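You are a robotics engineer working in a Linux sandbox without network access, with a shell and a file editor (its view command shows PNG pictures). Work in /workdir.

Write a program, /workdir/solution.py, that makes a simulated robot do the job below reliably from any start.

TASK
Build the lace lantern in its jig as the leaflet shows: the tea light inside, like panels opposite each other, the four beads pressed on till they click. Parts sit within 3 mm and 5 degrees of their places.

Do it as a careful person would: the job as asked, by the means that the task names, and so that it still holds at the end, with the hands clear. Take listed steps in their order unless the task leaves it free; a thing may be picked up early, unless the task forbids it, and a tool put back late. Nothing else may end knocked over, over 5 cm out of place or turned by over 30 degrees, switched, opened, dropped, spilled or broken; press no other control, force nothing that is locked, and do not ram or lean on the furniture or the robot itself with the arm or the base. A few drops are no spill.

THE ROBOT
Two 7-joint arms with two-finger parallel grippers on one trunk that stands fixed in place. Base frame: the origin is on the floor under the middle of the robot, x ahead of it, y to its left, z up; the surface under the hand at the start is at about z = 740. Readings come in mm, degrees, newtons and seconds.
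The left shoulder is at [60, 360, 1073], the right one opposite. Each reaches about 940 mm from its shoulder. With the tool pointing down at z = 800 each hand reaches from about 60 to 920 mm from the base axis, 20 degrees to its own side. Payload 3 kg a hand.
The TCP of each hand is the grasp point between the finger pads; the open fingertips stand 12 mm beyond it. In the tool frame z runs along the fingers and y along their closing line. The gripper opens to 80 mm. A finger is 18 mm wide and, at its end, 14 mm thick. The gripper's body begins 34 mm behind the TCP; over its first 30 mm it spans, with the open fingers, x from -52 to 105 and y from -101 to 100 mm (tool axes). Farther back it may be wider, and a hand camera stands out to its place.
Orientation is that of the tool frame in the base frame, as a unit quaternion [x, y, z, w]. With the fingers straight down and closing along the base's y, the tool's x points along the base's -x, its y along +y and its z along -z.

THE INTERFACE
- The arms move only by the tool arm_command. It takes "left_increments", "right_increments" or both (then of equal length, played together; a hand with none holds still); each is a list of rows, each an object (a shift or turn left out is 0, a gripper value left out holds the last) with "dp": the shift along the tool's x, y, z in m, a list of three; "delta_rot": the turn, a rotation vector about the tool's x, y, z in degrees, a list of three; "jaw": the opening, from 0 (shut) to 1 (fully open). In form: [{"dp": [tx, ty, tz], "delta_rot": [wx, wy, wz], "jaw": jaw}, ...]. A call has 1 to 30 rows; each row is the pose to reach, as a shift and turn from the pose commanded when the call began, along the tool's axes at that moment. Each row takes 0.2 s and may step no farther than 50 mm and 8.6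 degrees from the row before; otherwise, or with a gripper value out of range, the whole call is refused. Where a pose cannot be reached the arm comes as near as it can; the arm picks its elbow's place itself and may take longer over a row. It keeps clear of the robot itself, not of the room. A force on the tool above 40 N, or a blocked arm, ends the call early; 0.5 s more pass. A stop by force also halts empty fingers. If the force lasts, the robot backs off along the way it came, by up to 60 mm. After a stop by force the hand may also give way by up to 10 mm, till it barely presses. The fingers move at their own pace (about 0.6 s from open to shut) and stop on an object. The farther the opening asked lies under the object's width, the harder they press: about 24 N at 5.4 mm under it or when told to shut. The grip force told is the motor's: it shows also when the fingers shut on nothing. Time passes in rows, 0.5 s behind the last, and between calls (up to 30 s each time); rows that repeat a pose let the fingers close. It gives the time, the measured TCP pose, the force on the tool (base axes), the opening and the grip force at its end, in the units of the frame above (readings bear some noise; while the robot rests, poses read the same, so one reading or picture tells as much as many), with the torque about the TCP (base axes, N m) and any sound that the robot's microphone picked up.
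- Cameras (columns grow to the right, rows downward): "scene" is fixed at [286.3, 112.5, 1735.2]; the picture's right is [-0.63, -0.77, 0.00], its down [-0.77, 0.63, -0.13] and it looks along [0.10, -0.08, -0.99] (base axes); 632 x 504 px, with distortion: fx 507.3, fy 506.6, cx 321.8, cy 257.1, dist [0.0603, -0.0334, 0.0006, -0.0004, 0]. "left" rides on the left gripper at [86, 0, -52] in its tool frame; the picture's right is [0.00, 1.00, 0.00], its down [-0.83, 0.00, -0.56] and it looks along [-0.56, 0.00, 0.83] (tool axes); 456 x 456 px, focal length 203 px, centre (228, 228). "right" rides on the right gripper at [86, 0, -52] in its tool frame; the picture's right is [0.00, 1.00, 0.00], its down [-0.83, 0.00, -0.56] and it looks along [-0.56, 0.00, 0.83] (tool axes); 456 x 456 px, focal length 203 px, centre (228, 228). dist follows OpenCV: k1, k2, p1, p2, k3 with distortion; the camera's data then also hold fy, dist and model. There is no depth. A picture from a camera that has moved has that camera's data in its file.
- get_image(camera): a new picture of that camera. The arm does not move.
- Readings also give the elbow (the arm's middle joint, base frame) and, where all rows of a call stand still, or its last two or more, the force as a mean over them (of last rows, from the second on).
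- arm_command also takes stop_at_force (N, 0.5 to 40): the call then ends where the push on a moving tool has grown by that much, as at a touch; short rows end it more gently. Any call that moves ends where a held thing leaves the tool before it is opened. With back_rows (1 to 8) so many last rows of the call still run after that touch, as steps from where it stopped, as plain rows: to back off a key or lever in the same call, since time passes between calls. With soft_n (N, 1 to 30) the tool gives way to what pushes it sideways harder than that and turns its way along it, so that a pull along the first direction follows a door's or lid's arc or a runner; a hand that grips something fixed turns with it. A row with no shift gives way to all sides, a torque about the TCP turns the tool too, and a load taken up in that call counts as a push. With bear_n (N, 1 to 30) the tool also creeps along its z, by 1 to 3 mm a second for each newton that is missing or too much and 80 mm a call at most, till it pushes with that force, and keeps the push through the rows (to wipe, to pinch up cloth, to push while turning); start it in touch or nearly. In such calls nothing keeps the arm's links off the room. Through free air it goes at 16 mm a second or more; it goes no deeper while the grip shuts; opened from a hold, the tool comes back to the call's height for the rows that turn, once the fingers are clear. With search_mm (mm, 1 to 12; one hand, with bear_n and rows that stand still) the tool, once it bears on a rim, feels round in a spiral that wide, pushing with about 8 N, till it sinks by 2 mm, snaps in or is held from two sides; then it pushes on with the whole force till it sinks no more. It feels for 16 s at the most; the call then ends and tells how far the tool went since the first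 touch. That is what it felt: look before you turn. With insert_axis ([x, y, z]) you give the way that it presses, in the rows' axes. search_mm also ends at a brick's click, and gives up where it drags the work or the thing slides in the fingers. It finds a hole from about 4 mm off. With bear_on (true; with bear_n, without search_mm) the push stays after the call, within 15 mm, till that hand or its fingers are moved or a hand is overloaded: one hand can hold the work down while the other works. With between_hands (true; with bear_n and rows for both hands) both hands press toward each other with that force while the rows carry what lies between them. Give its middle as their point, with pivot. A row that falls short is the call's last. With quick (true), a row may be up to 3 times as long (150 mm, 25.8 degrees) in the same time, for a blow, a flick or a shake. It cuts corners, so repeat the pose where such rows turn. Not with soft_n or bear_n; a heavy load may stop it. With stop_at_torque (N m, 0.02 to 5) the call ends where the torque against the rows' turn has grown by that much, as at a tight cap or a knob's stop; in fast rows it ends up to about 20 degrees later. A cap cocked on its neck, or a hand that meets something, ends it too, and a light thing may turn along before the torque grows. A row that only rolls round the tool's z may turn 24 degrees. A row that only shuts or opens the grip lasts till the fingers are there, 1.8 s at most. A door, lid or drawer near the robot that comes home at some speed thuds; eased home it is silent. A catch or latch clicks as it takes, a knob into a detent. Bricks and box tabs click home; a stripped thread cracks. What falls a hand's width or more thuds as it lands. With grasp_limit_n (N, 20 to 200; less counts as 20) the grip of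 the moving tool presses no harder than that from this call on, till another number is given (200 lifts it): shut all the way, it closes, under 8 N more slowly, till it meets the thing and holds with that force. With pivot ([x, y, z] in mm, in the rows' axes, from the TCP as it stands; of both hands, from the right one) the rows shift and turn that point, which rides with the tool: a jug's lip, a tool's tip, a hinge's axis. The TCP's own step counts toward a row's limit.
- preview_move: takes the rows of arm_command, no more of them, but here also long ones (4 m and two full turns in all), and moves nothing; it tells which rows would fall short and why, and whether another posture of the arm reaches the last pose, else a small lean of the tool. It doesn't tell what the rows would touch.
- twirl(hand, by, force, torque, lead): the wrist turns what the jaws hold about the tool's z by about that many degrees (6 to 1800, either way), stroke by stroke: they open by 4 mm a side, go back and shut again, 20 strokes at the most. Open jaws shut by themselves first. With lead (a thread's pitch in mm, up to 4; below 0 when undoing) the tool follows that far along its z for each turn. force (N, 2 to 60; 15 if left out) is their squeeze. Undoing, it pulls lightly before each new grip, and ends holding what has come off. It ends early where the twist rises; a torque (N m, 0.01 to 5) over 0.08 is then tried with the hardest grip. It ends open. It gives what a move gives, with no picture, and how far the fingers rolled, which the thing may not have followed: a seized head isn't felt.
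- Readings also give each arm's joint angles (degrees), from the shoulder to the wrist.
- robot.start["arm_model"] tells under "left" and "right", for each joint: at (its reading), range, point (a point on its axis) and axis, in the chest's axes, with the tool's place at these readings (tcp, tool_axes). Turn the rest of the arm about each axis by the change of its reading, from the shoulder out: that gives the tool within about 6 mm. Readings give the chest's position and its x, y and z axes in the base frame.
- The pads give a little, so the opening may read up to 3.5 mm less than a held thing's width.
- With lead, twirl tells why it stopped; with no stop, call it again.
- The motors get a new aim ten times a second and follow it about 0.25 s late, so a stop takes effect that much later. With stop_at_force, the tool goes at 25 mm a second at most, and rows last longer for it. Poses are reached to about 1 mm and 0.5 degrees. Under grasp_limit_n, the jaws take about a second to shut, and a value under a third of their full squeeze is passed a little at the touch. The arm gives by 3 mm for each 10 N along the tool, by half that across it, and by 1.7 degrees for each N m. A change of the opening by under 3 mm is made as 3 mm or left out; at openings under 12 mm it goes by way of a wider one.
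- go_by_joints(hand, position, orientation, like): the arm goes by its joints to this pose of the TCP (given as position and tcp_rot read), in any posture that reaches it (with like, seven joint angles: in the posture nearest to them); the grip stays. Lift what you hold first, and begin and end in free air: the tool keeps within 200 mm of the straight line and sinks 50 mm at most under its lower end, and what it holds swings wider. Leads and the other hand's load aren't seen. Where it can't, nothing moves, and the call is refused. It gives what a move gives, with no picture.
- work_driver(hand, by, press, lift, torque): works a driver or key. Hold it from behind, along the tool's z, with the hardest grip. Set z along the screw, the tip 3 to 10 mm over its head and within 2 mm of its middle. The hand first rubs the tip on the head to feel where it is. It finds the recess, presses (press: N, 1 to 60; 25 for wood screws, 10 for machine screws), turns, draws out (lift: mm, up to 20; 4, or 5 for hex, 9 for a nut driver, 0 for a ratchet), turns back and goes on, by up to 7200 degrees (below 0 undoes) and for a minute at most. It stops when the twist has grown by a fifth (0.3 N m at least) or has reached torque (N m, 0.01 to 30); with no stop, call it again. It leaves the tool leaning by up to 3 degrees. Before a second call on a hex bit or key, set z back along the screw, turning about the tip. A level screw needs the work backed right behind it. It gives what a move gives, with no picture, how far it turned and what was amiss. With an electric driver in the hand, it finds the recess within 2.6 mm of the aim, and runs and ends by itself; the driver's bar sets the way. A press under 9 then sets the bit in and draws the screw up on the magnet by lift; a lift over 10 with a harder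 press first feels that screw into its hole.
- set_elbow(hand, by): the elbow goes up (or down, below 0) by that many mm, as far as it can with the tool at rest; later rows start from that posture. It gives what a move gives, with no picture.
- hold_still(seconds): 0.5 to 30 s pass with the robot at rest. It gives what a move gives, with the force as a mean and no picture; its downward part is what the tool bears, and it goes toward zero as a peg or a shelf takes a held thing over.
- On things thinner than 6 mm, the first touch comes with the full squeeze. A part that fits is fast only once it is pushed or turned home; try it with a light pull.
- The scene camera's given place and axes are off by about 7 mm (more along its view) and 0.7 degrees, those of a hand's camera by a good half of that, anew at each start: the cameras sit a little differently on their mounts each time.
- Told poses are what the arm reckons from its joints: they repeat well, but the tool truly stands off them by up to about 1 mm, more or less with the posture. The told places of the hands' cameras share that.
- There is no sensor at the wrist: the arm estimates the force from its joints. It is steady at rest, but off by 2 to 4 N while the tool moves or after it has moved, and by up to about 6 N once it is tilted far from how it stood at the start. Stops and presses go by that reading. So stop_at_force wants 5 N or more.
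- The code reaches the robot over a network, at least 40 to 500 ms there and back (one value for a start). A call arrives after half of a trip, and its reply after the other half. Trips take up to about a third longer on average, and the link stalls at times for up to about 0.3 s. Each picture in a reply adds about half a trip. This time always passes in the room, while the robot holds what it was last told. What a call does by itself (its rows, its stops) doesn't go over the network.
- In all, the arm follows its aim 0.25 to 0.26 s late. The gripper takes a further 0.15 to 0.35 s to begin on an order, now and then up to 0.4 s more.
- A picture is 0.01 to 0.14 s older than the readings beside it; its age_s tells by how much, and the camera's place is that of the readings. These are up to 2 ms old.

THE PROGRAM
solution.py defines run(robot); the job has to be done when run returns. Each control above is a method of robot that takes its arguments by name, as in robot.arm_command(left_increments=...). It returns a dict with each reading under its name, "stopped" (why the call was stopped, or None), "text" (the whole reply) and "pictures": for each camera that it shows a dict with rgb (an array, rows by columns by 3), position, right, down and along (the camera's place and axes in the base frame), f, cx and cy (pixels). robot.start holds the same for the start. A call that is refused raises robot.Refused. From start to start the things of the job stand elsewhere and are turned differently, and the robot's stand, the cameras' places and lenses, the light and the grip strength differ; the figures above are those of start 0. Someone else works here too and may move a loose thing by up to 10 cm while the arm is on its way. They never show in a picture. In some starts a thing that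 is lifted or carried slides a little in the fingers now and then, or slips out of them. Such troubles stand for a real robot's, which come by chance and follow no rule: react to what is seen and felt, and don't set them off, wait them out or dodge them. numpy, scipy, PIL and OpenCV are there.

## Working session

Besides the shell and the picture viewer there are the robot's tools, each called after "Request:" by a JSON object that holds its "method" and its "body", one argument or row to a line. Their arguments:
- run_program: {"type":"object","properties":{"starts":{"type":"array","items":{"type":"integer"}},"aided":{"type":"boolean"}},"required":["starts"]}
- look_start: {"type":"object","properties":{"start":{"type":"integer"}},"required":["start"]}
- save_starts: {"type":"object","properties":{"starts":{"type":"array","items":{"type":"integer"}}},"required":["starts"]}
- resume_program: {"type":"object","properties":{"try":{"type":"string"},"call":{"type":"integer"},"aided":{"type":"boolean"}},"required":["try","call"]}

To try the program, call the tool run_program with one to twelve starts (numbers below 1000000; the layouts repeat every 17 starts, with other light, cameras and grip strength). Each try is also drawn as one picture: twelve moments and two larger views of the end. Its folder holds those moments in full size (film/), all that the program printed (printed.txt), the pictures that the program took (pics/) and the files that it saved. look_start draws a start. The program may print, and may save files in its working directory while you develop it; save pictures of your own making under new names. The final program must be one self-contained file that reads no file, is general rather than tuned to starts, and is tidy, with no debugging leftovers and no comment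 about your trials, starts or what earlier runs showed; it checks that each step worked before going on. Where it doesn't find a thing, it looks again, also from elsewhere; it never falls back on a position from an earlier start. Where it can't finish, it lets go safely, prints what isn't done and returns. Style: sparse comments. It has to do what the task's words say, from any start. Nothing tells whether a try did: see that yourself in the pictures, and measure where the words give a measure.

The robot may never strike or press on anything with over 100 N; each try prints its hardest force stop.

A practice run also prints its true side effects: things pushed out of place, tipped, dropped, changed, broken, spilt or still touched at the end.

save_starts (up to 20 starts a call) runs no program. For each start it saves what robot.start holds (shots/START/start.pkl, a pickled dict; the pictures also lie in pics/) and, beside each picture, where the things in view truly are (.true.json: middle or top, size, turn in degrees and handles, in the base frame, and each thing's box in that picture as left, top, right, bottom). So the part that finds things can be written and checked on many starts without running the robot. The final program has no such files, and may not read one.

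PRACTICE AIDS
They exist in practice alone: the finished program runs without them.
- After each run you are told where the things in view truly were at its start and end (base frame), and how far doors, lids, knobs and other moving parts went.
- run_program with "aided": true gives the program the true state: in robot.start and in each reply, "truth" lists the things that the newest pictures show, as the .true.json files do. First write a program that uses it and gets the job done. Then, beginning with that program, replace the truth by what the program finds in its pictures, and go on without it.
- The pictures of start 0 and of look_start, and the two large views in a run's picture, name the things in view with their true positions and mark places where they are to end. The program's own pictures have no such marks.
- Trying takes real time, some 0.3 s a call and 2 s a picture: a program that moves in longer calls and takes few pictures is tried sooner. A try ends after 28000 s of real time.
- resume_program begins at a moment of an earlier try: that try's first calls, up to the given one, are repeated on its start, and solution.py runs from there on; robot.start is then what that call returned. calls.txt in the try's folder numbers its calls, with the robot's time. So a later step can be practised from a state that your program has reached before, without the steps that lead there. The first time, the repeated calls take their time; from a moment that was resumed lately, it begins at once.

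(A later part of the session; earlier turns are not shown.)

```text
post lift 63.1 w 15.8 (array([-1. , -0.4, 36.7]), 0, -90.0, [554.0, 166.0, 839.0]) None []
post over 67.6 w 15.8 (array([-1. , -0. , 37.6]), 0, -90.0, [556.0, 35.0, 963.0]) None []
post dump 72.5 w 15.8 (array([ 0.3,  0.1, 38. ]), 0, -90.0, [453.0, 454.0, 964.0]) None []
post lift 86.0 w 15.8 (array([-0.5, -0.7, 36.9]), 0, -90.0, [554.0, 226.0, 839.0]) None []
post over 90.7 w 15.8 (array([-0.4, -0.1, 37.9]), 0, -90.0, [554.0, 35.0, 964.0]) None []
post dump 95.4 w 15.8 (array([-0.1,  0.4, 37. ]), 0, -90.0, [514.0, 456.0, 963.0]) None []
post lift 109.0 w 15.8 (array([-1.9, -0.4, 37.7]), 0, -90.0, [614.0, 165.0, 838.0]) None []
post over 113.5 w 15.8 (array([-0.9, -0.3, 38. ]), 0, -90.0, [556.0, 35.0, 964.0]) None []
post dump 118.2 w 15.8 (array([-1.8, -0.4, 37.6]), 0, -90.0, [574.0, 455.0, 963.0]) None []
post lift 131.3 w 15.8 (array([-1.7,  0.3, 37.2]), 0, -90.0, [614.0, 226.0, 838.0]) None []
post over 136.4 w 15.8 (array([-0.4, -0.4, 37. ]), 0, -90.0, [555.0, 34.0, 964.0]) None []
post dump 141.3 w 15.8 (array([-0.5,  0.3, 36.6]), 0, -90.0, [633.0, 456.0, 964.0]) None []
frame lift 156.1 w 26.2 (array([ -1.2, -41. ,   4.5]), 0, -90.0, [444.0, 265.0, 785.0]) None []
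frame over 161.6 w 26.2 (array([ -0.8, -40.4,   3.7]), 0, -90.0, [556.0, -5.0, 910.0]) None []
frame dump 165.4 w 26.2 (array([ -0.5, -40.3,   4.2]), 0, -90.0, [604.0, 285.0, 910.0]) None []
panel lift 183.1 w 1.5 (array([-0.2,  0.4, 41.9]), 0, -90.0, [473.0, -125.0, 821.0]) None []
panel over 187.8 w 1.5 (array([-0.8, -0.1, 41.8]), 0, -90.0, [554.0, 36.0, 946.0]) None []
panel dump 192.9 w 1.5 (array([-0.1, -0.3, 41.5]), 0, -90.0, [455.0, -405.0, 945.0]) None []
panel lift 208.2 w 1.5 (array([ 0.9,  0.5, 41.5]), 0, -90.0, [525.0, -125.0, 821.0]) None []
panel over 213.0 w 1.5 (array([ 1.2,  0.4, 41.5]), 0, -90.0, [553.0, 34.0, 947.0]) None []
panel dump 217.9 w 1.5 (array([ 0.9, -0.5, 41.6]), 0, -90.0, [504.0, -406.0, 946.0]) None []
panel lift 233.3 w 1.5 (array([ 0.9,  0. , 42.2]), 0, -90.0, [576.0, -125.0, 821.0]) None []
panel over 237.8 w 1.5 (array([ 1.4, -0. , 42.1]), 0, -90.0, [554.0, 34.0, 946.0]) None []
panel dump 242.8 w 1.5 (array([ 0.9,  0.3, 41.6]), 0, -90.0, [553.0, -406.0, 946.0]) None []
panel lift 256.9 w 1.5 (array([ 0.3, -0.1, 42.1]), 0, -90.0, [629.0, -125.0, 821.0]) None []
panel over 261.9 w 1.5 (array([-1. ,  1. , 42.6]), 0, -90.0, [554.0, 36.0, 946.0]) None []
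panel dump 266.8 w 1.5 (array([-0.2,  0.1, 42.4]), 0, -90.0, [603.0, -404.0, 946.0]) None []

start 4: the program ran to its end; ended at 280 s after 151 calls; force stops 0; side effects: none; picture: runs/011_start4/film.png
truly, at the start (base frame, mm): lantern post middle [564.0, 165.0, 813.0], turned -90.0 degrees; lantern post middle [564.0, 225.0, 813.0], turned -90.0 degrees; lantern post middle [504.0, 165.0, 813.0], turned -90.0 degrees; lantern post middle [504.0, 225.0, 813.0], turned -90.0 degrees; pink lace panel middle [579.0, -125.0, 796.0], turned -90.0 degrees; pink lace panel middle [475.0, -125.0, 796.0], turned -90.0 degrees; teal lace panel middle [527.0, -125.0, 796.0], turned -90.0 degrees; teal lace panel middle [423.0, -125.0, 796.0], turned -90.0 degrees; battery tea light middle [409.0, 159.0, 767.0], turned 53.0 degrees; lantern top frame middle [394.0, 265.0, 760.0], turned -90.0 degrees; lantern roof middle [548.0, -258.0, 771.0], turned 179.0 degrees; pearl end bead middle [595.0, -31.0, 757.0], turned 68.0 degrees; pearl end bead middle [339.0, -138.0, 757.0], turned 75.0 degrees; pearl end bead middle [430.0, -60.0, 757.0], turned -12.0 degrees; pearl end bead middle [500.0, -93.0, 757.0], turned -66.0 degrees; lantern base middle [504.0, 35.0, 757.0], turned -90.0 degrees
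truly, at the end (base frame, mm): lantern post middle [525.0, 455.0, 803.0], turned -90.0 degrees; lantern post middle [585.0, 455.0, 803.0], turned -90.0 degrees; lantern post middle [404.0, 455.0, 803.0], turned -90.0 degrees; lantern post middle [465.0, 455.0, 803.0], turned -90.0 degrees; pink lace panel middle [606.0, -404.0, 741.0], turned -90.0 degrees; pink lace panel middle [402.0, -407.0, 743.0], turned -90.0 degrees; teal lace panel middle [451.0, -405.0, 743.0], turned -90.0 degrees; teal lace panel middle [353.0, -404.0, 741.0], turned -90.0 degrees; battery tea light middle [409.0, 159.0, 767.0], turned 53.0 degrees; lantern top frame middle [556.0, 285.0, 760.0], turned -90.0 degrees; lantern roof middle [548.0, -258.0, 771.0], turned 179.0 degrees; pearl end bead middle [595.0, -31.0, 757.0], turned 68.0 degrees; pearl end bead middle [339.0, -138.0, 757.0], turned 74.0 degrees; pearl end bead middle [430.0, -60.0, 757.0], turned -12.0 degrees; pearl end bead middle [500.0, -93.0, 757.0], turned -66.0 degrees
post lift 64.6 w 15.7 (array([-0.7, -0.3, 38.1]), 0, -90.0, [504.0, 166.0, 838.0]) None []
post over 69.3 w 15.7 (array([-0.6,  0.4, 37.7]), 0, -90.0, [505.0, 35.0, 963.0]) None []
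post dump 74.3 w 15.9 (array([-0.3, -0.5, 37.6]), 0, -90.0, [405.0, 456.0, 964.0]) None []
post lift 88.2 w 15.9 (array([-2.1,  0.3, 37.2]), 0, -90.0, [505.0, 227.0, 839.0]) None []
post over 93.0 w 15.7 (array([-1.5,  0.7, 37. ]), 0, -90.0, [506.0, 35.0, 964.0]) None []
post dump 97.9 w 15.9 (array([-1.6,  0. , 37.5]), 0, -90.0, [465.0, 456.0, 963.0]) None []
post lift 113.3 w 15.7 (array([-0.9,  0.5, 37.7]), 0, -90.0, [564.0, 166.0, 838.0]) None []
post over 118.0 w 15.7 (array([-1.7,  0.7, 37.2]), 0, -90.0, [506.0, 35.0, 963.0]) None []
post dump 122.8 w 15.9 (array([-0.5,  0. , 37.2]), 0, -90.0, [523.0, 456.0, 963.0]) None []
post lift 137.5 w 15.7 (array([-1.4,  0.8, 38.1]), 0, -90.0, [564.0, 226.0, 838.0]) None []
post over 142.6 w 15.7 (array([-1.4,  0.5, 37.7]), 0, -90.0, [506.0, 35.0, 964.0]) None []
post dump 147.7 w 15.9 (array([-0.8,  0.1, 37.9]), 0, -90.0, [583.0, 456.0, 963.0]) None []
frame lift 162.4 w 26.2 (array([ -1.3, -40.3,   4.5]), 0, -90.0, [394.0, 266.0, 785.0]) None []
frame over 168.3 w 26.2 (array([ -2.4, -39.9,   5.2]), 0, -90.0, [507.0, -5.0, 910.0]) None []
frame dump 172.1 w 26.2 (array([ -1.4, -39.4,   4.1]), 0, -90.0, [555.0, 286.0, 910.0]) None []
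panel lift 189.2 w 1.4 (array([-0.5, -0.3, 42.5]), 1, -90.0, [423.0, -125.0, 821.0]) None []
panel over 194.3 w 1.4 (array([-0.3, -0.5, 42.5]), 0, -90.0, [504.0, 36.0, 945.0]) None []
panel dump 199.6 w 1.4 (array([-0.8, -0.3, 42.3]), 0, -90.0, [404.0, -405.0, 946.0]) None []
panel lift 215.4 w 1.6 (array([ 1.6, -0.1, 41.3]), 0, -90.0, [475.0, -125.0, 821.0]) None []
panel over 220.0 w 1.6 (array([ 1.3,  0.1, 41.3]), 0, -90.0, [505.0, 34.0, 946.0]) None []
panel dump 225.0 w 1.6 (array([ 2. , -0.1, 41.3]), 0, -90.0, [452.0, -407.0, 946.0]) None []
panel lift 239.2 w 1.6 (array([-0.5,  0.6, 41.8]), 0, -90.0, [527.0, -125.0, 821.0]) None []
panel over 244.1 w 1.6 (array([ 0.2,  0. , 42.3]), 0, -90.0, [504.0, 35.0, 946.0]) None []
panel dump 249.1 w 1.6 (array([-0.3,  0.1, 41.7]), 0, -90.0, [505.0, -404.0, 945.0]) None []
panel lift 263.4 w 1.6 (array([ 0.1,  0.6, 42.6]), 0, -90.0, [579.0, -125.0, 821.0]) None []
panel over 268.3 w 1.6 (array([-0.4,  0.7, 42.9]), 0, -90.0, [504.0, 36.0, 945.0]) None []
panel dump 273.3 w 1.6 (array([-0.8,  0.3, 42.1]), 0, -90.0, [552.0, -404.0, 947.0]) None []

start 5: the program ran to its end; ended at 254 s after 147 calls; force stops 0; side effects: none; picture: runs/011_start5/film.png
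truly, at the start (base frame, mm): lantern post middle [514.0, 65.0, 813.0], turned -90.0 degrees; lantern post middle [514.0, 125.0, 813.0], turned -90.0 degrees; lantern post middle [454.0, 65.0, 813.0], turned -90.0 degrees; lantern post middle [454.0, 125.0, 813.0], turned -90.0 degrees; pink lace panel middle [529.0, -225.0, 796.0], turned -90.0 degrees; pink lace panel middle [425.0, -225.0, 796.0], turned -90.0 degrees; teal lace panel middle [477.0, -225.0, 796.0], turned -90.0 degrees; teal lace panel middle [373.0, -225.0, 796.0], turned -90.0 degrees; battery tea light middle [357.0, -45.0, 767.0], turned 95.0 degrees; lantern top frame middle [344.0, 165.0, 760.0], turned -90.0 degrees; lantern roof middle [415.0, -379.0, 771.0], turned 125.0 degrees; pearl end bead middle [519.0, -302.0, 757.0], turned -176.0 degrees; pearl end bead middle [553.0, 81.0, 757.0], turned 87.0 degrees; pearl end bead middle [443.0, -150.0, 757.0], turned 104.0 degrees; pearl end bead middle [328.0, -273.0, 757.0], turned -130.0 degrees; lantern leaflet middle [727.0, -47.0, 873.0], turned -84.0 degrees
truly, at the end (base frame, mm): lantern post middle [475.0, 355.0, 803.0], turned -90.0 degrees; lantern post middle [535.0, 355.0, 803.0], turned -90.0 degrees; lantern post middle [355.0, 355.0, 803.0], turned -90.0 degrees; lantern post middle [488.0, 104.0, 770.0], turned -172.0 degrees; pink lace panel middle [555.0, -506.0, 743.0], turned -90.0 degrees; pink lace panel middle [456.0, -504.0, 741.0], turned -90.0 degrees; teal lace panel middle [508.0, -505.0, 743.0], turned -90.0 degrees; teal lace panel middle [301.0, -504.0, 741.0], turned -90.0 degrees; battery tea light middle [357.0, -45.0, 767.0], turned 95.0 degrees; lantern top frame middle [506.0, 184.0, 760.0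], turned -90.0 degrees; lantern roof middle [415.0, -379.0, 771.0], turned 125.0 degrees; pearl end bead middle [519.0, -302.0, 757.0], turned -176.0 degrees; pearl end bead middle [553.0, 81.0, 757.0], turned 87.0 degrees; pearl end bead middle [443.0, -150.0, 757.0], turned 104.0 degrees; pearl end bead middle [328.0, -273.0, 757.0], turned -130.0 degrees
 (array([-1.6,  0.4, 37.2]), 0, -90.0, [456.0, -65.0, 963.0]) None []
post dump 69.4 w 15.6 (array([-1. , -0.4, 37.1]), 0, -90.0, [355.0, 355.0, 964.0]) None []
post lift 83.4 w 15.6 (array([-2.4, -0.6, 38.2]), 0, -90.0, [454.0, 125.0, 838.0]) None []
post over 86.0 w 0.0 (array([-65.8,   1.2, 187.4]), 3, -90.0, [517.0, 125.0, 814.0]) stopped in row 6 (left hand): the held thing left the tool; the commanded pose is now the measured one ['heard: thud']
post after 88.0 w 0.0 (array([-62.9,   1.3, 188.3]), 0, -90.0, [514.0, 125.0, 813.0]) None []
post lift 94.6 w 15.6 (array([-0.8, -0.4, 37.4]), 0, -90.0, [514.0, 66.0, 839.0]) None []
post over 98.6 w 15.6 (array([-0.4, -0.5, 37.1]), 0, -90.0, [455.0, -66.0, 964.0]) None []
post dump 103.0 w 15.6 (array([-0.9, -0.1, 37.6]), 0, -90.0, [474.0, 355.0, 964.0]) None []
post lift 117.1 w 15.6 (array([-0.9,  0.4, 37.1]), 0, -90.0, [514.0, 125.0, 839.0]) None []
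post over 121.5 w 15.6 (array([-0.1,  0.3, 36.6]), 0, -90.0, [455.0, -65.0, 964.0]) None []
post dump 126.1 w 15.6 (array([-0.5,  0. , 36.7]), 0, -90.0, [534.0, 355.0, 963.0]) None []
frame lift 140.0 w 26.1 (array([ -1.8, -40.2,   4. ]), 0, -90.0, [344.0, 165.0, 785.0]) None []
frame over 145.4 w 26.1 (array([ -0.8, -40.4,   4.3]), 0, -90.0, [455.0, -106.0, 909.0]) None []
frame dump 149.0 w 26.1 (array([ -1.2, -40.4,   3.6]), 0, -90.0, [505.0, 185.0, 911.0]) None []
panel lift 165.8 w 1.6 (array([-0.5,  0.2, 41.6]), 0, -90.0, [373.0, -225.0, 821.0]) None []
panel over 170.3 w 1.6 (array([-0.7, -0.3, 41.7]), 0, -90.0, [455.0, -64.0, 946.0]) None []
panel dump 175.2 w 1.6 (array([-0.4, -0.3, 41.2]), 0, -90.0, [354.0, -505.0, 947.0]) None []
panel lift 188.8 w 1.6 (array([-0.8,  0.4, 41.5]), 0, -90.0, [425.0, -225.0, 821.0]) None []
panel over 193.2 w 1.6 (array([-0.7,  0. , 42. ]), 0, -90.0, [454.0, -63.0, 946.0]) None []
panel dump 197.8 w 1.6 (array([-0.9,  0.1, 41.6]), 0, -90.0, [404.0, -505.0, 947.0]) None []
panel lift 214.0 w 1.6 (array([ 0.3, -0. , 42.6]), 0, -90.0, [478.0, -225.0, 821.0]) None []
panel over 218.2 w 1.6 (array([ 0.3,  0.4, 42.6]), 0, -90.0, [455.0, -65.0, 946.0]) None []
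panel dump 222.9 w 1.6 (array([ 0.6, -0.2, 42.2]), 0, -90.0, [451.0, -506.0, 946.0]) None []
panel lift 237.9 w 1.6 (array([ 0.5, -0.3, 42. ]), 0, -90.0, [529.0, -224.0, 821.0]) None []
panel over 242.2 w 1.6 (array([ 0.6, -0.2, 41.6]), 0, -90.0, [454.0, -66.0, 946.0]) None []
panel dump 246.9 w 1.6 (array([ 0.6,  0.8, 41.9]), 0, -90.0, [505.0, -505.0, 946.0]) None []

start 6: the program ran to its end; ended at 272 s after 151 calls; force stops 0; side effects: none; picture: runs/011_start6/film.png
truly, at the start (base frame, mm): lantern post middle [614.0, 165.0, 813.0], turned -90.0 degrees; lantern post middle [614.0, 225.0, 813.0], turned -90.0 degrees; lantern post middle [554.0, 165.0, 813.0], turned -90.0 degrees; lantern post middle [554.0, 225.0, 813.0], turned -90.0 degrees; pink lace panel middle [629.0, -125.0, 796.0], turned -90.0 degrees; pink lace panel middle [525.0, -125.0, 796.0], turned -90.0 degrees; teal lace panel middle [577.0, -125.0, 796.0], turned -90.0 degrees; teal lace panel middle [473.0, -125.0, 796.0], turned -90.0 degrees; battery tea light middle [437.0, 146.0, 767.0], turned 132.0 degrees; lantern top frame middle [444.0, 265.0, 760.0], turned -90.0 degrees; lantern roof middle [480.0, -261.0, 771.0], turned 14.0 degrees; pearl end bead middle [635.0, -225.0, 757.0], turned 4.0 degrees; pearl end bead middle [719.0, 92.0, 748.0], turned 59.0 degrees; pearl end bead middle [355.0, 2.0, 749.0], turned -99.0 degrees; pearl end bead middle [542.0, -54.0, 757.0], turned 178.0 degrees; lantern leaflet middle [830.0, 61.0, 873.0], turned -99.0 degrees
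truly, at the end (base frame, mm): lantern post middle [576.0, 454.0, 803.0], turned -90.0 degrees; lantern post middle [634.0, 454.0, 803.0], turned -90.0 degrees; lantern post middle [455.0, 454.0, 803.0], turned -90.0 degrees; lantern post middle [514.0, 454.0, 803.0], turned -90.0 degrees; pink lace panel middle [550.0, -405.0, 743.0], turned -90.0 degrees; pink lace panel middle [453.0, -405.0, 743.0], turned -90.0 degrees; teal lace panel middle [608.0, -406.0, 741.0], turned -90.0 degrees; teal lace panel middle [506.0, -405.0, 741.0], turned -90.0 degrees; battery tea light middle [437.0, 146.0, 767.0], turned 132.0 degrees; lantern top frame middle [606.0, 284.0, 760.0], turned -90.0 degrees; lantern roof middle [480.0, -261.0, 771.0], turned 14.0 degrees; pearl end bead middle [635.0, -225.0, 757.0], turned 4.0 degrees; pearl end bead middle [719.0, 92.0, 748.0], turned 59.0 degrees; pearl end bead middle [355.0, 2.0, 749.0], turned -99.0 degrees; pearl end bead middle [542.0, -54.0, 757.0], turned 178.0 degrees
post lift 63.2 w 15.7 (array([-0.5, -0.1, 37.9]), 0, -90.0, [554.0, 166.0, 838.0]) None []
post over 68.0 w 15.7 (array([-0.7, -0.4, 37.2]), 1, -90.0, [555.0, 35.0, 965.0]) None []
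post dump 72.9 w 15.7 (array([-0.3,  0. , 37.6]), 0, -90.0, [453.0, 455.0, 965.0]) None []
post lift 86.2 w 15.7 (array([-0.3, -0.5, 36.6]), 1, -90.0, [554.0, 226.0, 839.0]) None []
post over 91.1 w 15.7 (array([-0.1, -0.6, 36.8]), 1, -90.0, [554.0, 34.0, 964.0]) None []
post dump 95.8 w 15.7 (array([-0.1, -0.7, 36.9]), 1, -90.0, [514.0, 454.0, 964.0]) None []
post lift 109.5 w 15.7 (array([-2.6, -0.6, 37. ]), 0, -90.0, [615.0, 165.0, 839.0]) None []
post over 113.8 w 15.7 (array([-1.9, -0.2, 37. ]), 0, -90.0, [556.0, 35.0, 963.0]) None []
post dump 118.5 w 15.7 (array([-2.1, -0.7, 37.8]), 0, -90.0, [577.0, 454.0, 965.0]) None []
post lift 131.9 w 15.7 (array([-1.5, -0.8, 38.1]), 0, -90.0, [614.0, 225.0, 838.0]) None []
post over 137.0 w 15.7 (array([-0.9, -0.4, 37.4]), 0, -90.0, [554.0, 35.0, 964.0]) None []
post dump 141.9 w 15.7 (array([-0.5,  0.1, 37.9]), 0, -90.0, [636.0, 454.0, 964.0]) None []
frame lift 156.2 w 26.2 (array([ -1.9, -40.6,   3.7]), 0, -90.0, [444.0, 265.0, 785.0]) None []
frame over 162.1 w 26.2 (array([ -2.4, -40.3,   3.8]), 0, -90.0, [557.0, -6.0, 910.0]) None []
frame dump 165.8 w 26.2 (array([ -2.8, -40.9,   4.5]), 0, -90.0, [606.0, 285.0, 910.0]) None []
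panel lift 183.4 w 1.8 (array([-0.2,  0.2, 42.9]), 0, -90.0, [473.0, -125.0, 821.0]) None []
panel over 188.1 w 1.8 (array([-0.6,  0.1, 42.8]), 0, -90.0, [554.0, 36.0, 945.0]) None []
panel dump 193.1 w 1.8 (array([-0.1,  0.5, 41.8]), 0, -90.0, [454.0, -405.0, 948.0]) None []
panel lift 208.6 w 1.8 (array([-0.5,  0.1, 42.4]), 0, -90.0, [524.0, -125.0, 821.0]) None []
panel over 213.2 w 1.8 (array([-0. ,  0.1, 42. ]), 0, -90.0, [554.0, 35.0, 946.0]) None []
panel dump 218.2 w 1.8 (array([-0.5,  0. , 41.9]), 0, -90.0, [504.0, -405.0, 946.0]) None []
panel lift 232.1 w 1.4 (array([ 1.4,  0.3, 42.4]), 1, -90.0, [577.0, -125.0, 821.0]) None []
panel over 236.8 w 1.4 (array([ 1.8,  0.5, 42. ]), 0, -90.0, [553.0, 34.0, 947.0]) None []
panel dump 241.6 w 1.4 (array([ 0.7, -0.3, 42.8]), 0, -90.0, [555.0, -406.0, 946.0]) None []
panel lift 255.4 w 1.8 (array([-0.2,  0.5, 42.1]), 0, -90.0, [628.0, -125.0, 820.0]) None []
panel over 260.3 w 1.8 (array([-0.1,  0.5, 41.4]), 0, -90.0, [553.0, 35.0, 945.0]) None []
panel dump 265.2 w 1.8 (array([ 0.9, -0.2, 42.2]), 0, -90.0, [603.0, -406.0, 947.0]) None []

start 7: the program ran to its end; ended at 232 s after 151 calls; force stops 0; side effects: none; picture: runs/011_start7/film.png
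truly, at the start (base frame, mm): lantern post middle [514.0, 115.0, 813.0], turned -90.0 degrees; lantern post middle [514.0, 175.0, 813.0], turned -90.0 degrees; lantern post middle [454.0, 115.0, 813.0], turned -90.0 degrees; lantern post middle [454.0, 175.0, 813.0], turned -90.0 degrees; pink lace panel middle [529.0, -175.0, 796.0], turned -90.0 degrees; pink lace panel middle [425.0, -175.0, 796.0], turned -90.0 degrees; teal lace panel middle [477.0, -175.0, 796.0], turned -90.0 degrees; teal lace panel middle [373.0, -175.0, 796.0], turned -90.0 degrees; battery tea light middle [358.0, 91.0, 767.0], turned -41.0 degrees; lantern top frame middle [344.0, 215.0, 760.0], turned -90.0 degrees; lantern roof middle [482.0, -297.0, 771.0], turned -85.0 degrees; pearl end bead middle [265.0, -71.0, 757.0], turned -86.0 degrees; pearl end bead middle [279.0, 10.0, 757.0], turned -95.0 degrees; pearl end bead middle [290.0, 67.0, 757.0], turned -32.0 degrees; pearl end bead middle [552.0, -257.0, 757.0], turned 21.0 degrees; lantern leaflet middle [721.0, -20.0, 873.0], turned -81.0 degrees
truly, at the end (base frame, mm): lantern post middle [476.0, 405.0, 803.0], turned -90.0 degrees; lantern post middle [536.0, 406.0, 803.0], turned -90.0 degrees; lantern post middle [355.0, 405.0, 803.0], turned -90.0 degrees; lantern post middle [414.0, 405.0, 803.0], turned -90.0 degrees; pink lace panel middle [450.0, -455.0, 743.0], turned -90.0 degrees; pink lace panel middle [352.0, -455.0, 743.0], turned -90.0 degrees; teal lace panel middle [508.0, -454.0, 741.0], turned -90.0 degrees; teal lace panel middle [408.0, -456.0, 741.0], turned -90.0 degrees; battery tea light middle [358.0, 91.0, 767.0], turned -41.0 degrees; lantern top frame middle [506.0, 235.0, 760.0],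 turned -90.0 degrees; lantern roof middle [482.0, -297.0, 771.0], turned -85.0 degrees; pearl end bead middle [265.0, -71.0, 757.0], turned -86.0 degrees; pearl end bead middle [279.0, 10.0, 757.0], turned -95.0 degrees; pearl end bead middle [290.0, 67.0, 757.0], turned -32.0 degrees; pearl end bead middle [552.0, -257.0, 757.0], turned 21.0 degrees
post lift 50.8 w 15.8 (array([-0.4, -0.1, 37.9]), 0, -90.0, [454.0, 116.0, 839.0]) None []
post over 54.2 w 15.8 (array([-0.1, -0.7, 37.9]), 0, -90.0, [454.0, -16.0, 964.0]) None []
post dump 58.5 w 15.8 (array([-1. , -0.2, 38.4]), 0, -90.0, [354.0, 405.0, 963.0]) None []
post lift 69.5 w 15.8 (array([ 0.6, -0.3, 37. ]), 0, -90.0, [453.0, 176.0, 839.0]) None []
post over 73.3 w 15.8 (array([ 0.4, -0.9, 37.2]), 0, -90.0, [454.0, -17.0, 964.0]) None []
post dump 77.4 w 15.8 (array([ 0.5, -0.1, 36.9]), 0, -90.0, [412.0, 405.0, 963.0]) None []
post lift 90.1 w 15.8 (array([-1.2,  0. , 37.2]), 0, -90.0, [514.0, 115.0, 839.0]) None []
post over 93.5 w 15.8 (array([-1. , -0.3, 37.7]), 0, -90.0, [455.0, -16.0, 964.0]) None []
post dump 97.6 w 15.8 (array([-1.4, -0.9, 37.6]), 0, -90.0, [475.0, 404.0, 965.0]) None []
post lift 110.1 w 15.8 (array([-2. , -0.5, 36.9]), 0, -90.0, [514.0, 175.0, 838.0]) None []
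post over 114.1 w 15.8 (array([-1.9, -0.2, 37.9]), 0, -90.0, [456.0, -16.0, 962.0]) None []
post dump 118.3 w 15.8 (array([-2.5, -0.4, 37.4]), 0, -90.0, [537.0, 405.0, 964.0]) None []
frame lift 130.1 w 26.3 (array([ -2.3, -40.5,   5.2]), 0, -90.0, [344.0, 214.0, 784.0]) None []
frame over 135.0 w 26.3 (array([ -1.9, -40.3,   5.3]), 0, -90.0, [457.0, -56.0, 909.0]) None []
frame dump 138.0 w 26.3 (array([ -2.8, -40.5,   5. ]), 0, -90.0, [505.0, 236.0, 910.0]) None []
panel lift 153.2 w 1.5 (array([-0.1, -0.8, 42.2]), 1, -90.0, [373.0, -175.0, 821.0]) None []
panel over 157.2 w 1.5 (array([-0.6, -0.1, 42.1]), 1, -90.0, [454.0, -14.0, 947.0]) None []
panel dump 161.6 w 1.5 (array([ 0.4,  0.3, 42.8]), 1, -90.0, [354.0, -455.0, 944.0]) None []
panel lift 175.0 w 1.5 (array([ 1.1, -0.4, 41.4]), 0, -90.0, [424.0, -175.0, 821.0]) None []
panel over 178.8 w 1.5 (array([ 0.8,  0.1, 41.3]), 0, -90.0, [454.0, -15.0, 946.0]) None []
panel dump 183.0 w 1.5 (array([ 0.6,  0.4, 41.1]), 0, -90.0, [403.0, -456.0, 946.0]) None []
panel lift 197.4 w 1.5 (array([ 1. ,  0.5, 41.4]), 0, -90.0, [476.0, -175.0, 822.0]) None []
panel over 201.0 w 1.5 (array([ 1.8,  0. , 41.5]), 0, -90.0, [454.0, -16.0, 946.0]) None []
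panel dump 205.3 w 1.5 (array([ 1.5, -0.2, 41.3]), 0, -90.0, [453.0, -458.0, 945.0]) None []
panel lift 219.3 w 1.5 (array([ 0.8,  0.4, 42.2]), 0, -90.0, [528.0, -174.0, 821.0]) None []
panel over 223.1 w 1.5 (array([ 0.9,  0.6, 41.4]), 0, -90.0, [453.0, -16.0, 947.0]) None []
panel dump 227.3 w 1.5 (array([ 1.3, -0.1, 42. ]), 0, -90.0, [505.0, -456.0, 946.0]) None []

start 8: the program ran to its end; ended at 263 s after 147 calls; force stops 0; side effects: none; picture: runs/011_start8/film.png
truly, at the start (base frame, mm): lantern post middle [514.0, 165.0, 813.0], turned -90.0 degrees; lantern post middle [514.0, 225.0, 813.0], turned -90.0 degrees; lantern post middle [454.0, 165.0, 813.0], turned -90.0 degrees; lantern post middle [454.0, 225.0, 813.0], turned -90.0 degrees; pink lace panel middle [529.0, -125.0, 796.0], turned -90.0 degrees; pink lace panel middle [425.0, -125.0, 796.0], turned -90.0 degrees; teal lace panel middle [477.0, -125.0, 796.0], turned -90.0 degrees; teal lace panel middle [373.0, -125.0, 796.0], turned -90.0 degrees; battery tea light middle [373.0, 143.0, 767.0], turned 22.0 degrees; lantern top frame middle [344.0, 265.0, 760.0], turned -90.0 degrees; lantern roof middle [467.0, -266.0, 771.0], turned -103.0 degrees; pearl end bead middle [303.0, -260.0, 757.0], turned -154.0 degrees; pearl end bead middle [309.0, 91.0, 757.0], turned -148.0 degrees; pearl end bead middle [448.0, -125.0, 757.0], turned -164.0 degrees; pearl end bead middle [379.0, -59.0, 757.0], turned 133.0 degrees; lantern leaflet middle [740.0, 20.0, 873.0], turned -81.0 degrees
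truly, at the end (base frame, mm): lantern post middle [475.0, 455.0, 803.0], turned -90.0 degrees; lantern post middle [535.0, 455.0, 803.0], turned -90.0 degrees; lantern post middle [449.0, 76.0, 774.0], turned -123.0 degrees; lantern post middle [366.0, 197.0, 756.0], turned -89.0 degrees; pink lace panel middle [452.0, -407.0, 743.0], turned -90.0 degrees; pink lace panel middle [451.0, -404.0, 745.0], turned -89.0 degrees; teal lace panel middle [507.0, -406.0, 741.0], turned -90.0 degrees; teal lace panel middle [405.0, -405.0, 741.0], turned -90.0 degrees; battery tea light middle [373.0, 143.0, 767.0], turned 22.0 degrees; lantern top frame middle [506.0, 285.0, 760.0], turned -90.0 degrees; lantern roof middle [467.0, -266.0, 771.0], turned -103.0 degrees; pearl end bead middle [303.0, -260.0, 757.0], turned -154.0 degrees; pearl end bead middle [309.0, 91.0, 757.0], turned -148.0 degrees; pearl end bead middle [448.0, -125.0, 757.0], turned -164.0 degrees; pearl end bead middle [379.0, -59.0, 757.0], turned 133.0 degrees
w 0.0 (array([-59.9,  87.4, 188. ]), 0, -90.0, [514.0, 165.0, 813.0]) None []
post lift 76.7 w 15.5 (array([ 0.1,  0.3, 37.2]), 0, -90.0, [454.0, 227.0, 839.0]) None []
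post over 81.6 w 15.5 (array([-0.5,  0.3, 37.4]), 0, -90.0, [455.0, 35.0, 965.0]) None []
post dump 84.3 w 0.0 (array([-78.7, -10.1, 188.3]), 0, -90.0, [514.0, 225.0, 813.0]) stopped in row 9 (left hand): the held thing left the tool; the commanded pose is now the measured one ['heard: thud']
post after 86.6 w 0.0 (array([-78.8, -10. , 188.2]), 0, -90.0, [514.0, 225.0, 813.0]) None []
post lift 95.3 w 15.5 (array([-0.4,  0.6, 37.1]), 0, -90.0, [514.0, 165.0, 839.0]) None []
post over 99.5 w 15.5 (array([-0.4,  1. , 37.3]), 0, -90.0, [454.0, 36.0, 963.0]) None []
post dump 104.3 w 15.5 (array([-0.3,  0.6, 37.2]), 0, -90.0, [474.0, 456.0, 964.0]) None []
post lift 118.7 w 15.5 (array([-0.1, -0.1, 37. ]), 0, -90.0, [514.0, 225.0, 839.0]) None []
post over 123.3 w 15.5 (array([-1.1,  0.8, 37.8]), 0, -90.0, [455.0, 36.0, 963.0]) None []
post dump 128.1 w 15.5 (array([-1. ,  0.1, 36.8]), 0, -90.0, [535.0, 455.0, 965.0]) None []
frame lift 143.9 w 25.9 (array([ -2. , -40.8,   3.8]), 0, -90.0, [344.0, 265.0, 785.0]) None []
frame over 149.6 w 25.9 (array([ -1.6, -40. ,   4.1]), 0, -90.0, [456.0, -5.0, 910.0]) None []
frame dump 153.1 w 25.9 (array([ -1. , -40.5,   4. ]), 0, -90.0, [505.0, 285.0, 911.0]) None []
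panel lift 170.0 w 1.5 (array([-1.1, -0.2, 41.5]), 0, -90.0, [374.0, -125.0, 821.0]) None []
panel over 175.6 w 1.5 (array([-0.2,  0.1, 41.2]), 0, -90.0, [453.0, 35.0, 947.0]) None []
panel dump 180.6 w 1.5 (array([-0.1, -0.1, 41.6]), 0, -90.0, [355.0, -405.0, 945.0]) None []
panel lift 194.1 w 1.5 (array([ 0.6, -0.7, 41.6]), 0, -90.0, [426.0, -125.0, 821.0]) None []
panel over 200.1 w 1.5 (array([-0. , -0.5, 41.1]), 0, -90.0, [455.0, 34.0, 947.0]) None []
panel dump 205.7 w 1.5 (array([ 0.4, -0.3, 41.1]), 0, -90.0, [405.0, -405.0, 944.0]) None []
panel lift 221.6 w 1.5 (array([ 0.9, -0.1, 41.2]), 0, -90.0, [477.0, -125.0, 821.0]) None []
panel over 226.1 w 1.5 (array([ 0.8, -1. , 41.3]), 0, -90.0, [454.0, 35.0, 945.0]) None []
panel dump 230.9 w 1.5 (array([ 0.3,  0. , 40.9]), 0, -90.0, [456.0, -406.0, 947.0]) None []
panel lift 246.7 w 1.5 (array([ 0.7, -0.5, 41.3]), 0, -90.0, [529.0, -125.0, 821.0]) None []
panel over 251.5 w 1.5 (array([ 0.5,  0. , 41.9]), 0, -90.0, [454.0, 34.0, 946.0]) None []
panel dump 256.3 w 1.5 (array([ 1.3, -0.4, 41.6]), 0, -90.0, [505.0, -405.0, 945.0]) None []

start 9: the program ran to its end; ended at 244 s after 151 calls; force stops 0; side effects: none; picture: runs/011_start9/film.png
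truly, at the start (base frame, mm): lantern post middle [514.0, 115.0, 813.0], turned -90.0 degrees; lantern post middle [514.0, 175.0, 813.0], turned -90.0 degrees; lantern post middle [454.0, 115.0, 813.0], turned -90.0 degrees; lantern post middle [454.0, 175.0, 813.0], turned -90.0 degrees; pink lace panel middle [529.0, -175.0, 796.0], turned -90.0 degrees; pink lace panel middle [425.0, -175.0, 796.0], turned -90.0 degrees; teal lace panel middle [477.0, -175.0, 796.0], turned -90.0 degrees; teal lace panel middle [373.0, -175.0, 796.0], turned -90.0 degrees; battery tea light middle [347.0, -21.0, 767.0], turned 158.0 degrees; lantern top frame middle [344.0, 215.0, 760.0], turned -90.0 degrees; lantern roof middle [356.0, -327.0, 771.0], turned -4.0 degrees; pearl end bead middle [275.0, -255.0, 757.0], turned 133.0 degrees; pearl end bead middle [336.0, -188.0, 757.0], turned 90.0 degrees; pearl end bead middle [282.0, 59.0, 757.0], turned 165.0 degrees; pearl end bead middle [557.0, -129.0, 757.0], turned -96.0 degrees; lantern base middle [454.0, -15.0, 757.0], turned -90.0 degrees
truly, at the end (base frame, mm): lantern post middle [475.0, 405.0, 803.0], turned -90.0 degrees; lantern post middle [534.0, 405.0, 803.0], turned -90.0 degrees; lantern post middle [354.0, 406.0, 803.0], turned -90.0 degrees; lantern post middle [414.0, 405.0, 803.0], turned -90.0 degrees; pink lace panel middle [557.0, -455.0, 741.0], turned -90.0 degrees; pink lace panel middle [457.0, -454.0, 741.0], turned -90.0 degrees; teal lace panel middle [404.0, -455.0, 743.0], turned -90.0 degrees; teal lace panel middle [297.0, -454.0, 741.0], turned -90.0 degrees; battery tea light middle [347.0, -21.0, 767.0], turned 158.0 degrees; lantern top frame middle [506.0, 236.0, 760.0],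 turned -90.0 degrees; lantern roof middle [356.0, -327.0, 771.0], turned -4.0 degrees; pearl end bead middle [275.0, -255.0, 757.0], turned 133.0 degrees; pearl end bead middle [336.0, -188.0, 757.0], turned 90.0 degrees; pearl end bead middle [282.0, 59.0, 757.0], turned 165.0 degrees; pearl end bead middle [557.0, -129.0, 757.0], turned -96.0 degrees
post lift 54.9 w 15.7 (array([-0.7,  0.6, 37.2]), 0, -90.0, [454.0, 117.0, 839.0]) None []
post over 58.8 w 15.7 (array([-0.6,  1.1, 37.4]), 0, -90.0, [454.0, -14.0, 964.0]) None []
post dump 63.4 w 15.7 (array([ 0. ,  0.6, 37.7]), 0, -90.0, [355.0, 406.0, 964.0]) None []
post lift 75.2 w 15.7 (array([-0.1,  0.5, 38.2]), 0, -90.0, [454.0, 176.0, 838.0]) None []
post over 79.6 w 15.7 (array([-0.3,  1.3, 38.2]), 0, -90.0, [453.0, -14.0, 963.0]) None []
post dump 83.9 w 15.7 (array([ 0.4,  1.4, 38.4]), 0, -90.0, [415.0, 407.0, 963.0]) None []
post lift 96.4 w 15.7 (array([-1.3,  1.1, 37.9]), 1, -90.0, [514.0, 117.0, 838.0]) None []
post over 100.4 w 15.7 (array([-1.5,  0.7, 37.6]), 0, -90.0, [456.0, -14.0, 964.0]) None []
post dump 104.7 w 15.7 (array([-0.4,  1. , 37.9]), 0, -90.0, [474.0, 406.0, 964.0]) None []
post lift 116.6 w 15.7 (array([-0.6,  0.5, 37.4]), 1, -90.0, [514.0, 177.0, 838.0]) None []
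post over 121.2 w 15.7 (array([-0.8,  0.4, 37.1]), 1, -90.0, [455.0, -15.0, 964.0]) None []
post dump 125.7 w 15.7 (array([ 0.5,  1.4, 37.5]), 0, -90.0, [533.0, 406.0, 965.0]) None []
frame lift 138.4 w 26.2 (array([ -1.8, -40.2,   4.8]), 0, -90.0, [344.0, 216.0, 785.0]) None []
frame over 143.6 w 26.2 (array([ -2.3, -39.9,   4.2]), 0, -90.0, [456.0, -55.0, 911.0]) None []
frame dump 146.9 w 26.2 (array([ -1.6, -39.6,   4.3]), 0, -90.0, [506.0, 236.0, 911.0]) None []
panel lift 162.7 w 1.8 (array([-0.7,  0. , 42.1]), 0, -90.0, [373.0, -175.0, 821.0]) None []
panel over 167.1 w 1.8 (array([-1.5, -1. , 42.6]), 0, -90.0, [455.0, -13.0, 945.0]) None []
panel dump 171.8 w 1.8 (array([-0.7, -0.4, 42.2]), 0, -90.0, [354.0, -454.0, 948.0]) None []
panel lift 184.2 w 1.8 (array([-0.3, -0.4, 41.8]), 0, -90.0, [425.0, -175.0, 821.0]) None []
panel over 188.4 w 1.8 (array([-0.9, -0.3, 42.1]), 0, -90.0, [454.0, -14.0, 946.0]) None []
panel dump 192.9 w 1.8 (array([-0.5, -0.2, 41.9]), 0, -90.0, [404.0, -455.0, 946.0]) None []
panel lift 208.0 w 1.8 (array([ 0.5,  0.1, 41.1]), 0, -90.0, [477.0, -175.0, 821.0]) None []
panel over 212.2 w 1.8 (array([ 0.2, -0.4, 41.9]), 0, -90.0, [454.0, -15.0, 945.0]) None []
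panel dump 216.8 w 1.8 (array([ 0.5,  0.9, 40.7]), 0, -90.0, [453.0, -456.0, 946.0]) None []
panel lift 229.4 w 1.8 (array([ 1.1,  0.5, 42.5]), 0, -90.0, [530.0, -175.0, 821.0]) None []
panel over 233.6 w 1.8 (array([ 0.7, -0.8, 41.7]), 0, -90.0, [454.0, -15.0, 946.0]) None []
panel dump 238.2 w 1.8 (array([ 0.2,  0.2, 42.9]), 0, -90.0, [504.0, -456.0, 945.0]) None []

start 10: the program ran to its end; ended at 271 s after 151 calls; force stops 0; side effects: none; picture: runs/011_start10/film.png
truly, at the start (base frame, mm): lantern post middle [514.0, 115.0, 813.0], turned -90.0 degrees; lantern post middle [514.0, 175.0, 813.0], turned -90.0 degrees; lantern post middle [454.0, 115.0, 813.0], turned -90.0 degrees; lantern post middle [454.0, 175.0, 813.0], turned -90.0 degrees; pink lace panel middle [529.0, -175.0, 796.0], turned -90.0 degrees; pink lace panel middle [425.0, -175.0, 796.0], turned -90.0 degrees; teal lace panel middle [477.0, -175.0, 796.0], turned -90.0 degrees; teal lace panel middle [373.0, -175.0, 796.0], turned -90.0 degrees; battery tea light middle [346.0, 48.0, 767.0], turned 132.0 degrees; lantern top frame middle [344.0, 215.0, 760.0], turned -90.0 degrees; lantern roof middle [372.0, -345.0, 771.0], turned 55.0 degrees; pearl end bead middle [562.0, 156.0, 757.0], turned -93.0 degrees; pearl end bead middle [580.0, -190.0, 748.0], turned 99.0 degrees; pearl end bead middle [523.0, -288.0, 757.0], turned 70.0 degrees; pearl end bead middle [366.0, -236.0, 757.0], turned 6.0 degrees; lantern leaflet middle [730.0, -108.0, 873.0], turned -99.0 degrees
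truly, at the end (base frame, mm): lantern post middle [475.0, 404.0, 803.0], turned -90.0 degrees; lantern post middle [534.0, 406.0, 803.0], turned -90.0 degrees; lantern post middle [356.0, 405.0, 803.0], turned -90.0 degrees; lantern post middle [416.0, 404.0, 803.0], turned -90.0 degrees; pink lace panel middle [558.0, -455.0, 741.0], turned -90.0 degrees; pink lace panel middle [352.0, -454.0, 743.0], turned -90.0 degrees; teal lace panel middle [454.0, -455.0, 788.0], turned -90.0 degrees; teal lace panel middle [304.0, -454.0, 741.0], turned -90.0 degrees; battery tea light middle [346.0, 48.0, 767.0], turned 132.0 degrees; lantern top frame middle [506.0, 235.0, 760.0], turned -90.0 degrees; lantern roof middle [372.0, -345.0, 771.0], turned 55.0 degrees; pearl end bead middle [562.0, 156.0, 757.0], turned -93.0 degrees; pearl end bead middle [580.0, -190.0, 748.0], turned 99.0 degrees; pearl end bead middle [523.0, -288.0, 757.0], turned 70.0 degrees; pearl end bead middle [366.0, -236.0, 757.0], turned 6.0 degrees; lantern leaflet middle [730.0, -108.0, 873.0], turned -99.0 degrees
post lift 62.9 w 15.6 (array([-2. , -0.1, 38.1]), 0, -90.0, [454.0, 116.0, 838.0]) None []
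post over 67.4 w 15.6 (array([-2.4,  0.8, 37.3]), 0, -90.0, [457.0, -15.0, 965.0]) None []
post dump 72.2 w 15.6 (array([-1.6, -0.6, 37.4]), 0, -90.0, [355.0, 405.0, 964.0]) None []
post lift 87.1 w 15.6 (array([-2.5, -0.1, 38. ]), 0, -90.0, [454.0, 175.0, 838.0]) None []
post over 92.0 w 15.6 (array([-2.2,  1.1, 37.8]), 0, -90.0, [456.0, -15.0, 964.0]) None []
post dump 96.6 w 15.6 (array([-1.6, -0.1, 38.4]), 0, -90.0, [415.0, 406.0, 962.0]) None []
post lift 111.4 w 15.6 (array([-0.7, -0. , 37.4]), 0, -90.0, [514.0, 115.0, 839.0]) None []
post over 115.8 w 15.6 (array([-1.2,  0.6, 37.7]), 0, -90.0, [454.0, -15.0, 964.0]) None []
post dump 120.4 w 15.6 (array([-0.8,  0.4, 38.3]), 0, -90.0, [475.0, 406.0, 963.0]) None []
post lift 134.8 w 15.6 (array([-0. ,  0.6, 36.4]), 0, -90.0, [513.0, 176.0, 839.0]) None []
post over 139.5 w 15.6 (array([-0.2,  0.9, 37.6]), 0, -90.0, [454.0, -14.0, 963.0]) None []
post dump 144.3 w 15.6 (array([-0. ,  1.1, 37.4]), 0, -90.0, [534.0, 406.0, 964.0]) None []
frame lift 158.8 w 26.1 (array([ -1. , -40.3,   4.1]), 0, -90.0, [344.0, 216.0, 785.0]) None []
frame over 164.6 w 26.1 (array([ -1.2, -39.3,   3.7]), 0, -90.0, [455.0, -56.0, 911.0]) None []
frame dump 168.2 w 26.1 (array([ -1.3, -40. ,   3.9]), 0, -90.0, [506.0, 236.0, 910.0]) None []
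panel lift 185.1 w 1.2 (array([-1.5,  0.1, 42.8]), 0, -90.0, [373.0, -174.0, 821.0]) None []
panel over 189.9 w 1.2 (array([-0.4,  0.2, 42.3]), 0, -90.0, [454.0, -14.0, 946.0]) None []
panel dump 195.0 w 1.2 (array([-0.5, -0.2, 43.1]), 0, -90.0, [354.0, -455.0, 943.0]) None []
panel lift 208.5 w 1.2 (array([ 0.5,  0.5, 42.4]), 0, -90.0, [426.0, -176.0, 821.0]) None []
panel over 213.2 w 1.2 (array([-0.7, -0.5, 43.1]), 0, -90.0, [455.0, -14.0, 946.0]) None []
panel dump 217.9 w 1.2 (array([ 0.2, -0.7, 42.2]), 0, -90.0, [404.0, -456.0, 945.0]) None []
panel lift 232.2 w 1.6 (array([-0.3,  0.2, 42.2]), 0, -90.0, [477.0, -175.0, 821.0]) None []
panel over 236.6 w 1.6 (array([ 0.6, -0. , 41.7]), 0, -90.0, [453.0, -16.0, 946.0]) None []
panel dump 241.4 w 1.6 (array([-0.1, -0.2, 42. ]), 0, -90.0, [456.0, -456.0, 945.0]) None []
panel lift 255.0 w 1.2 (array([-0.7,  0.2, 41.9]), 1, -90.0, [529.0, -175.0, 821.0]) None []
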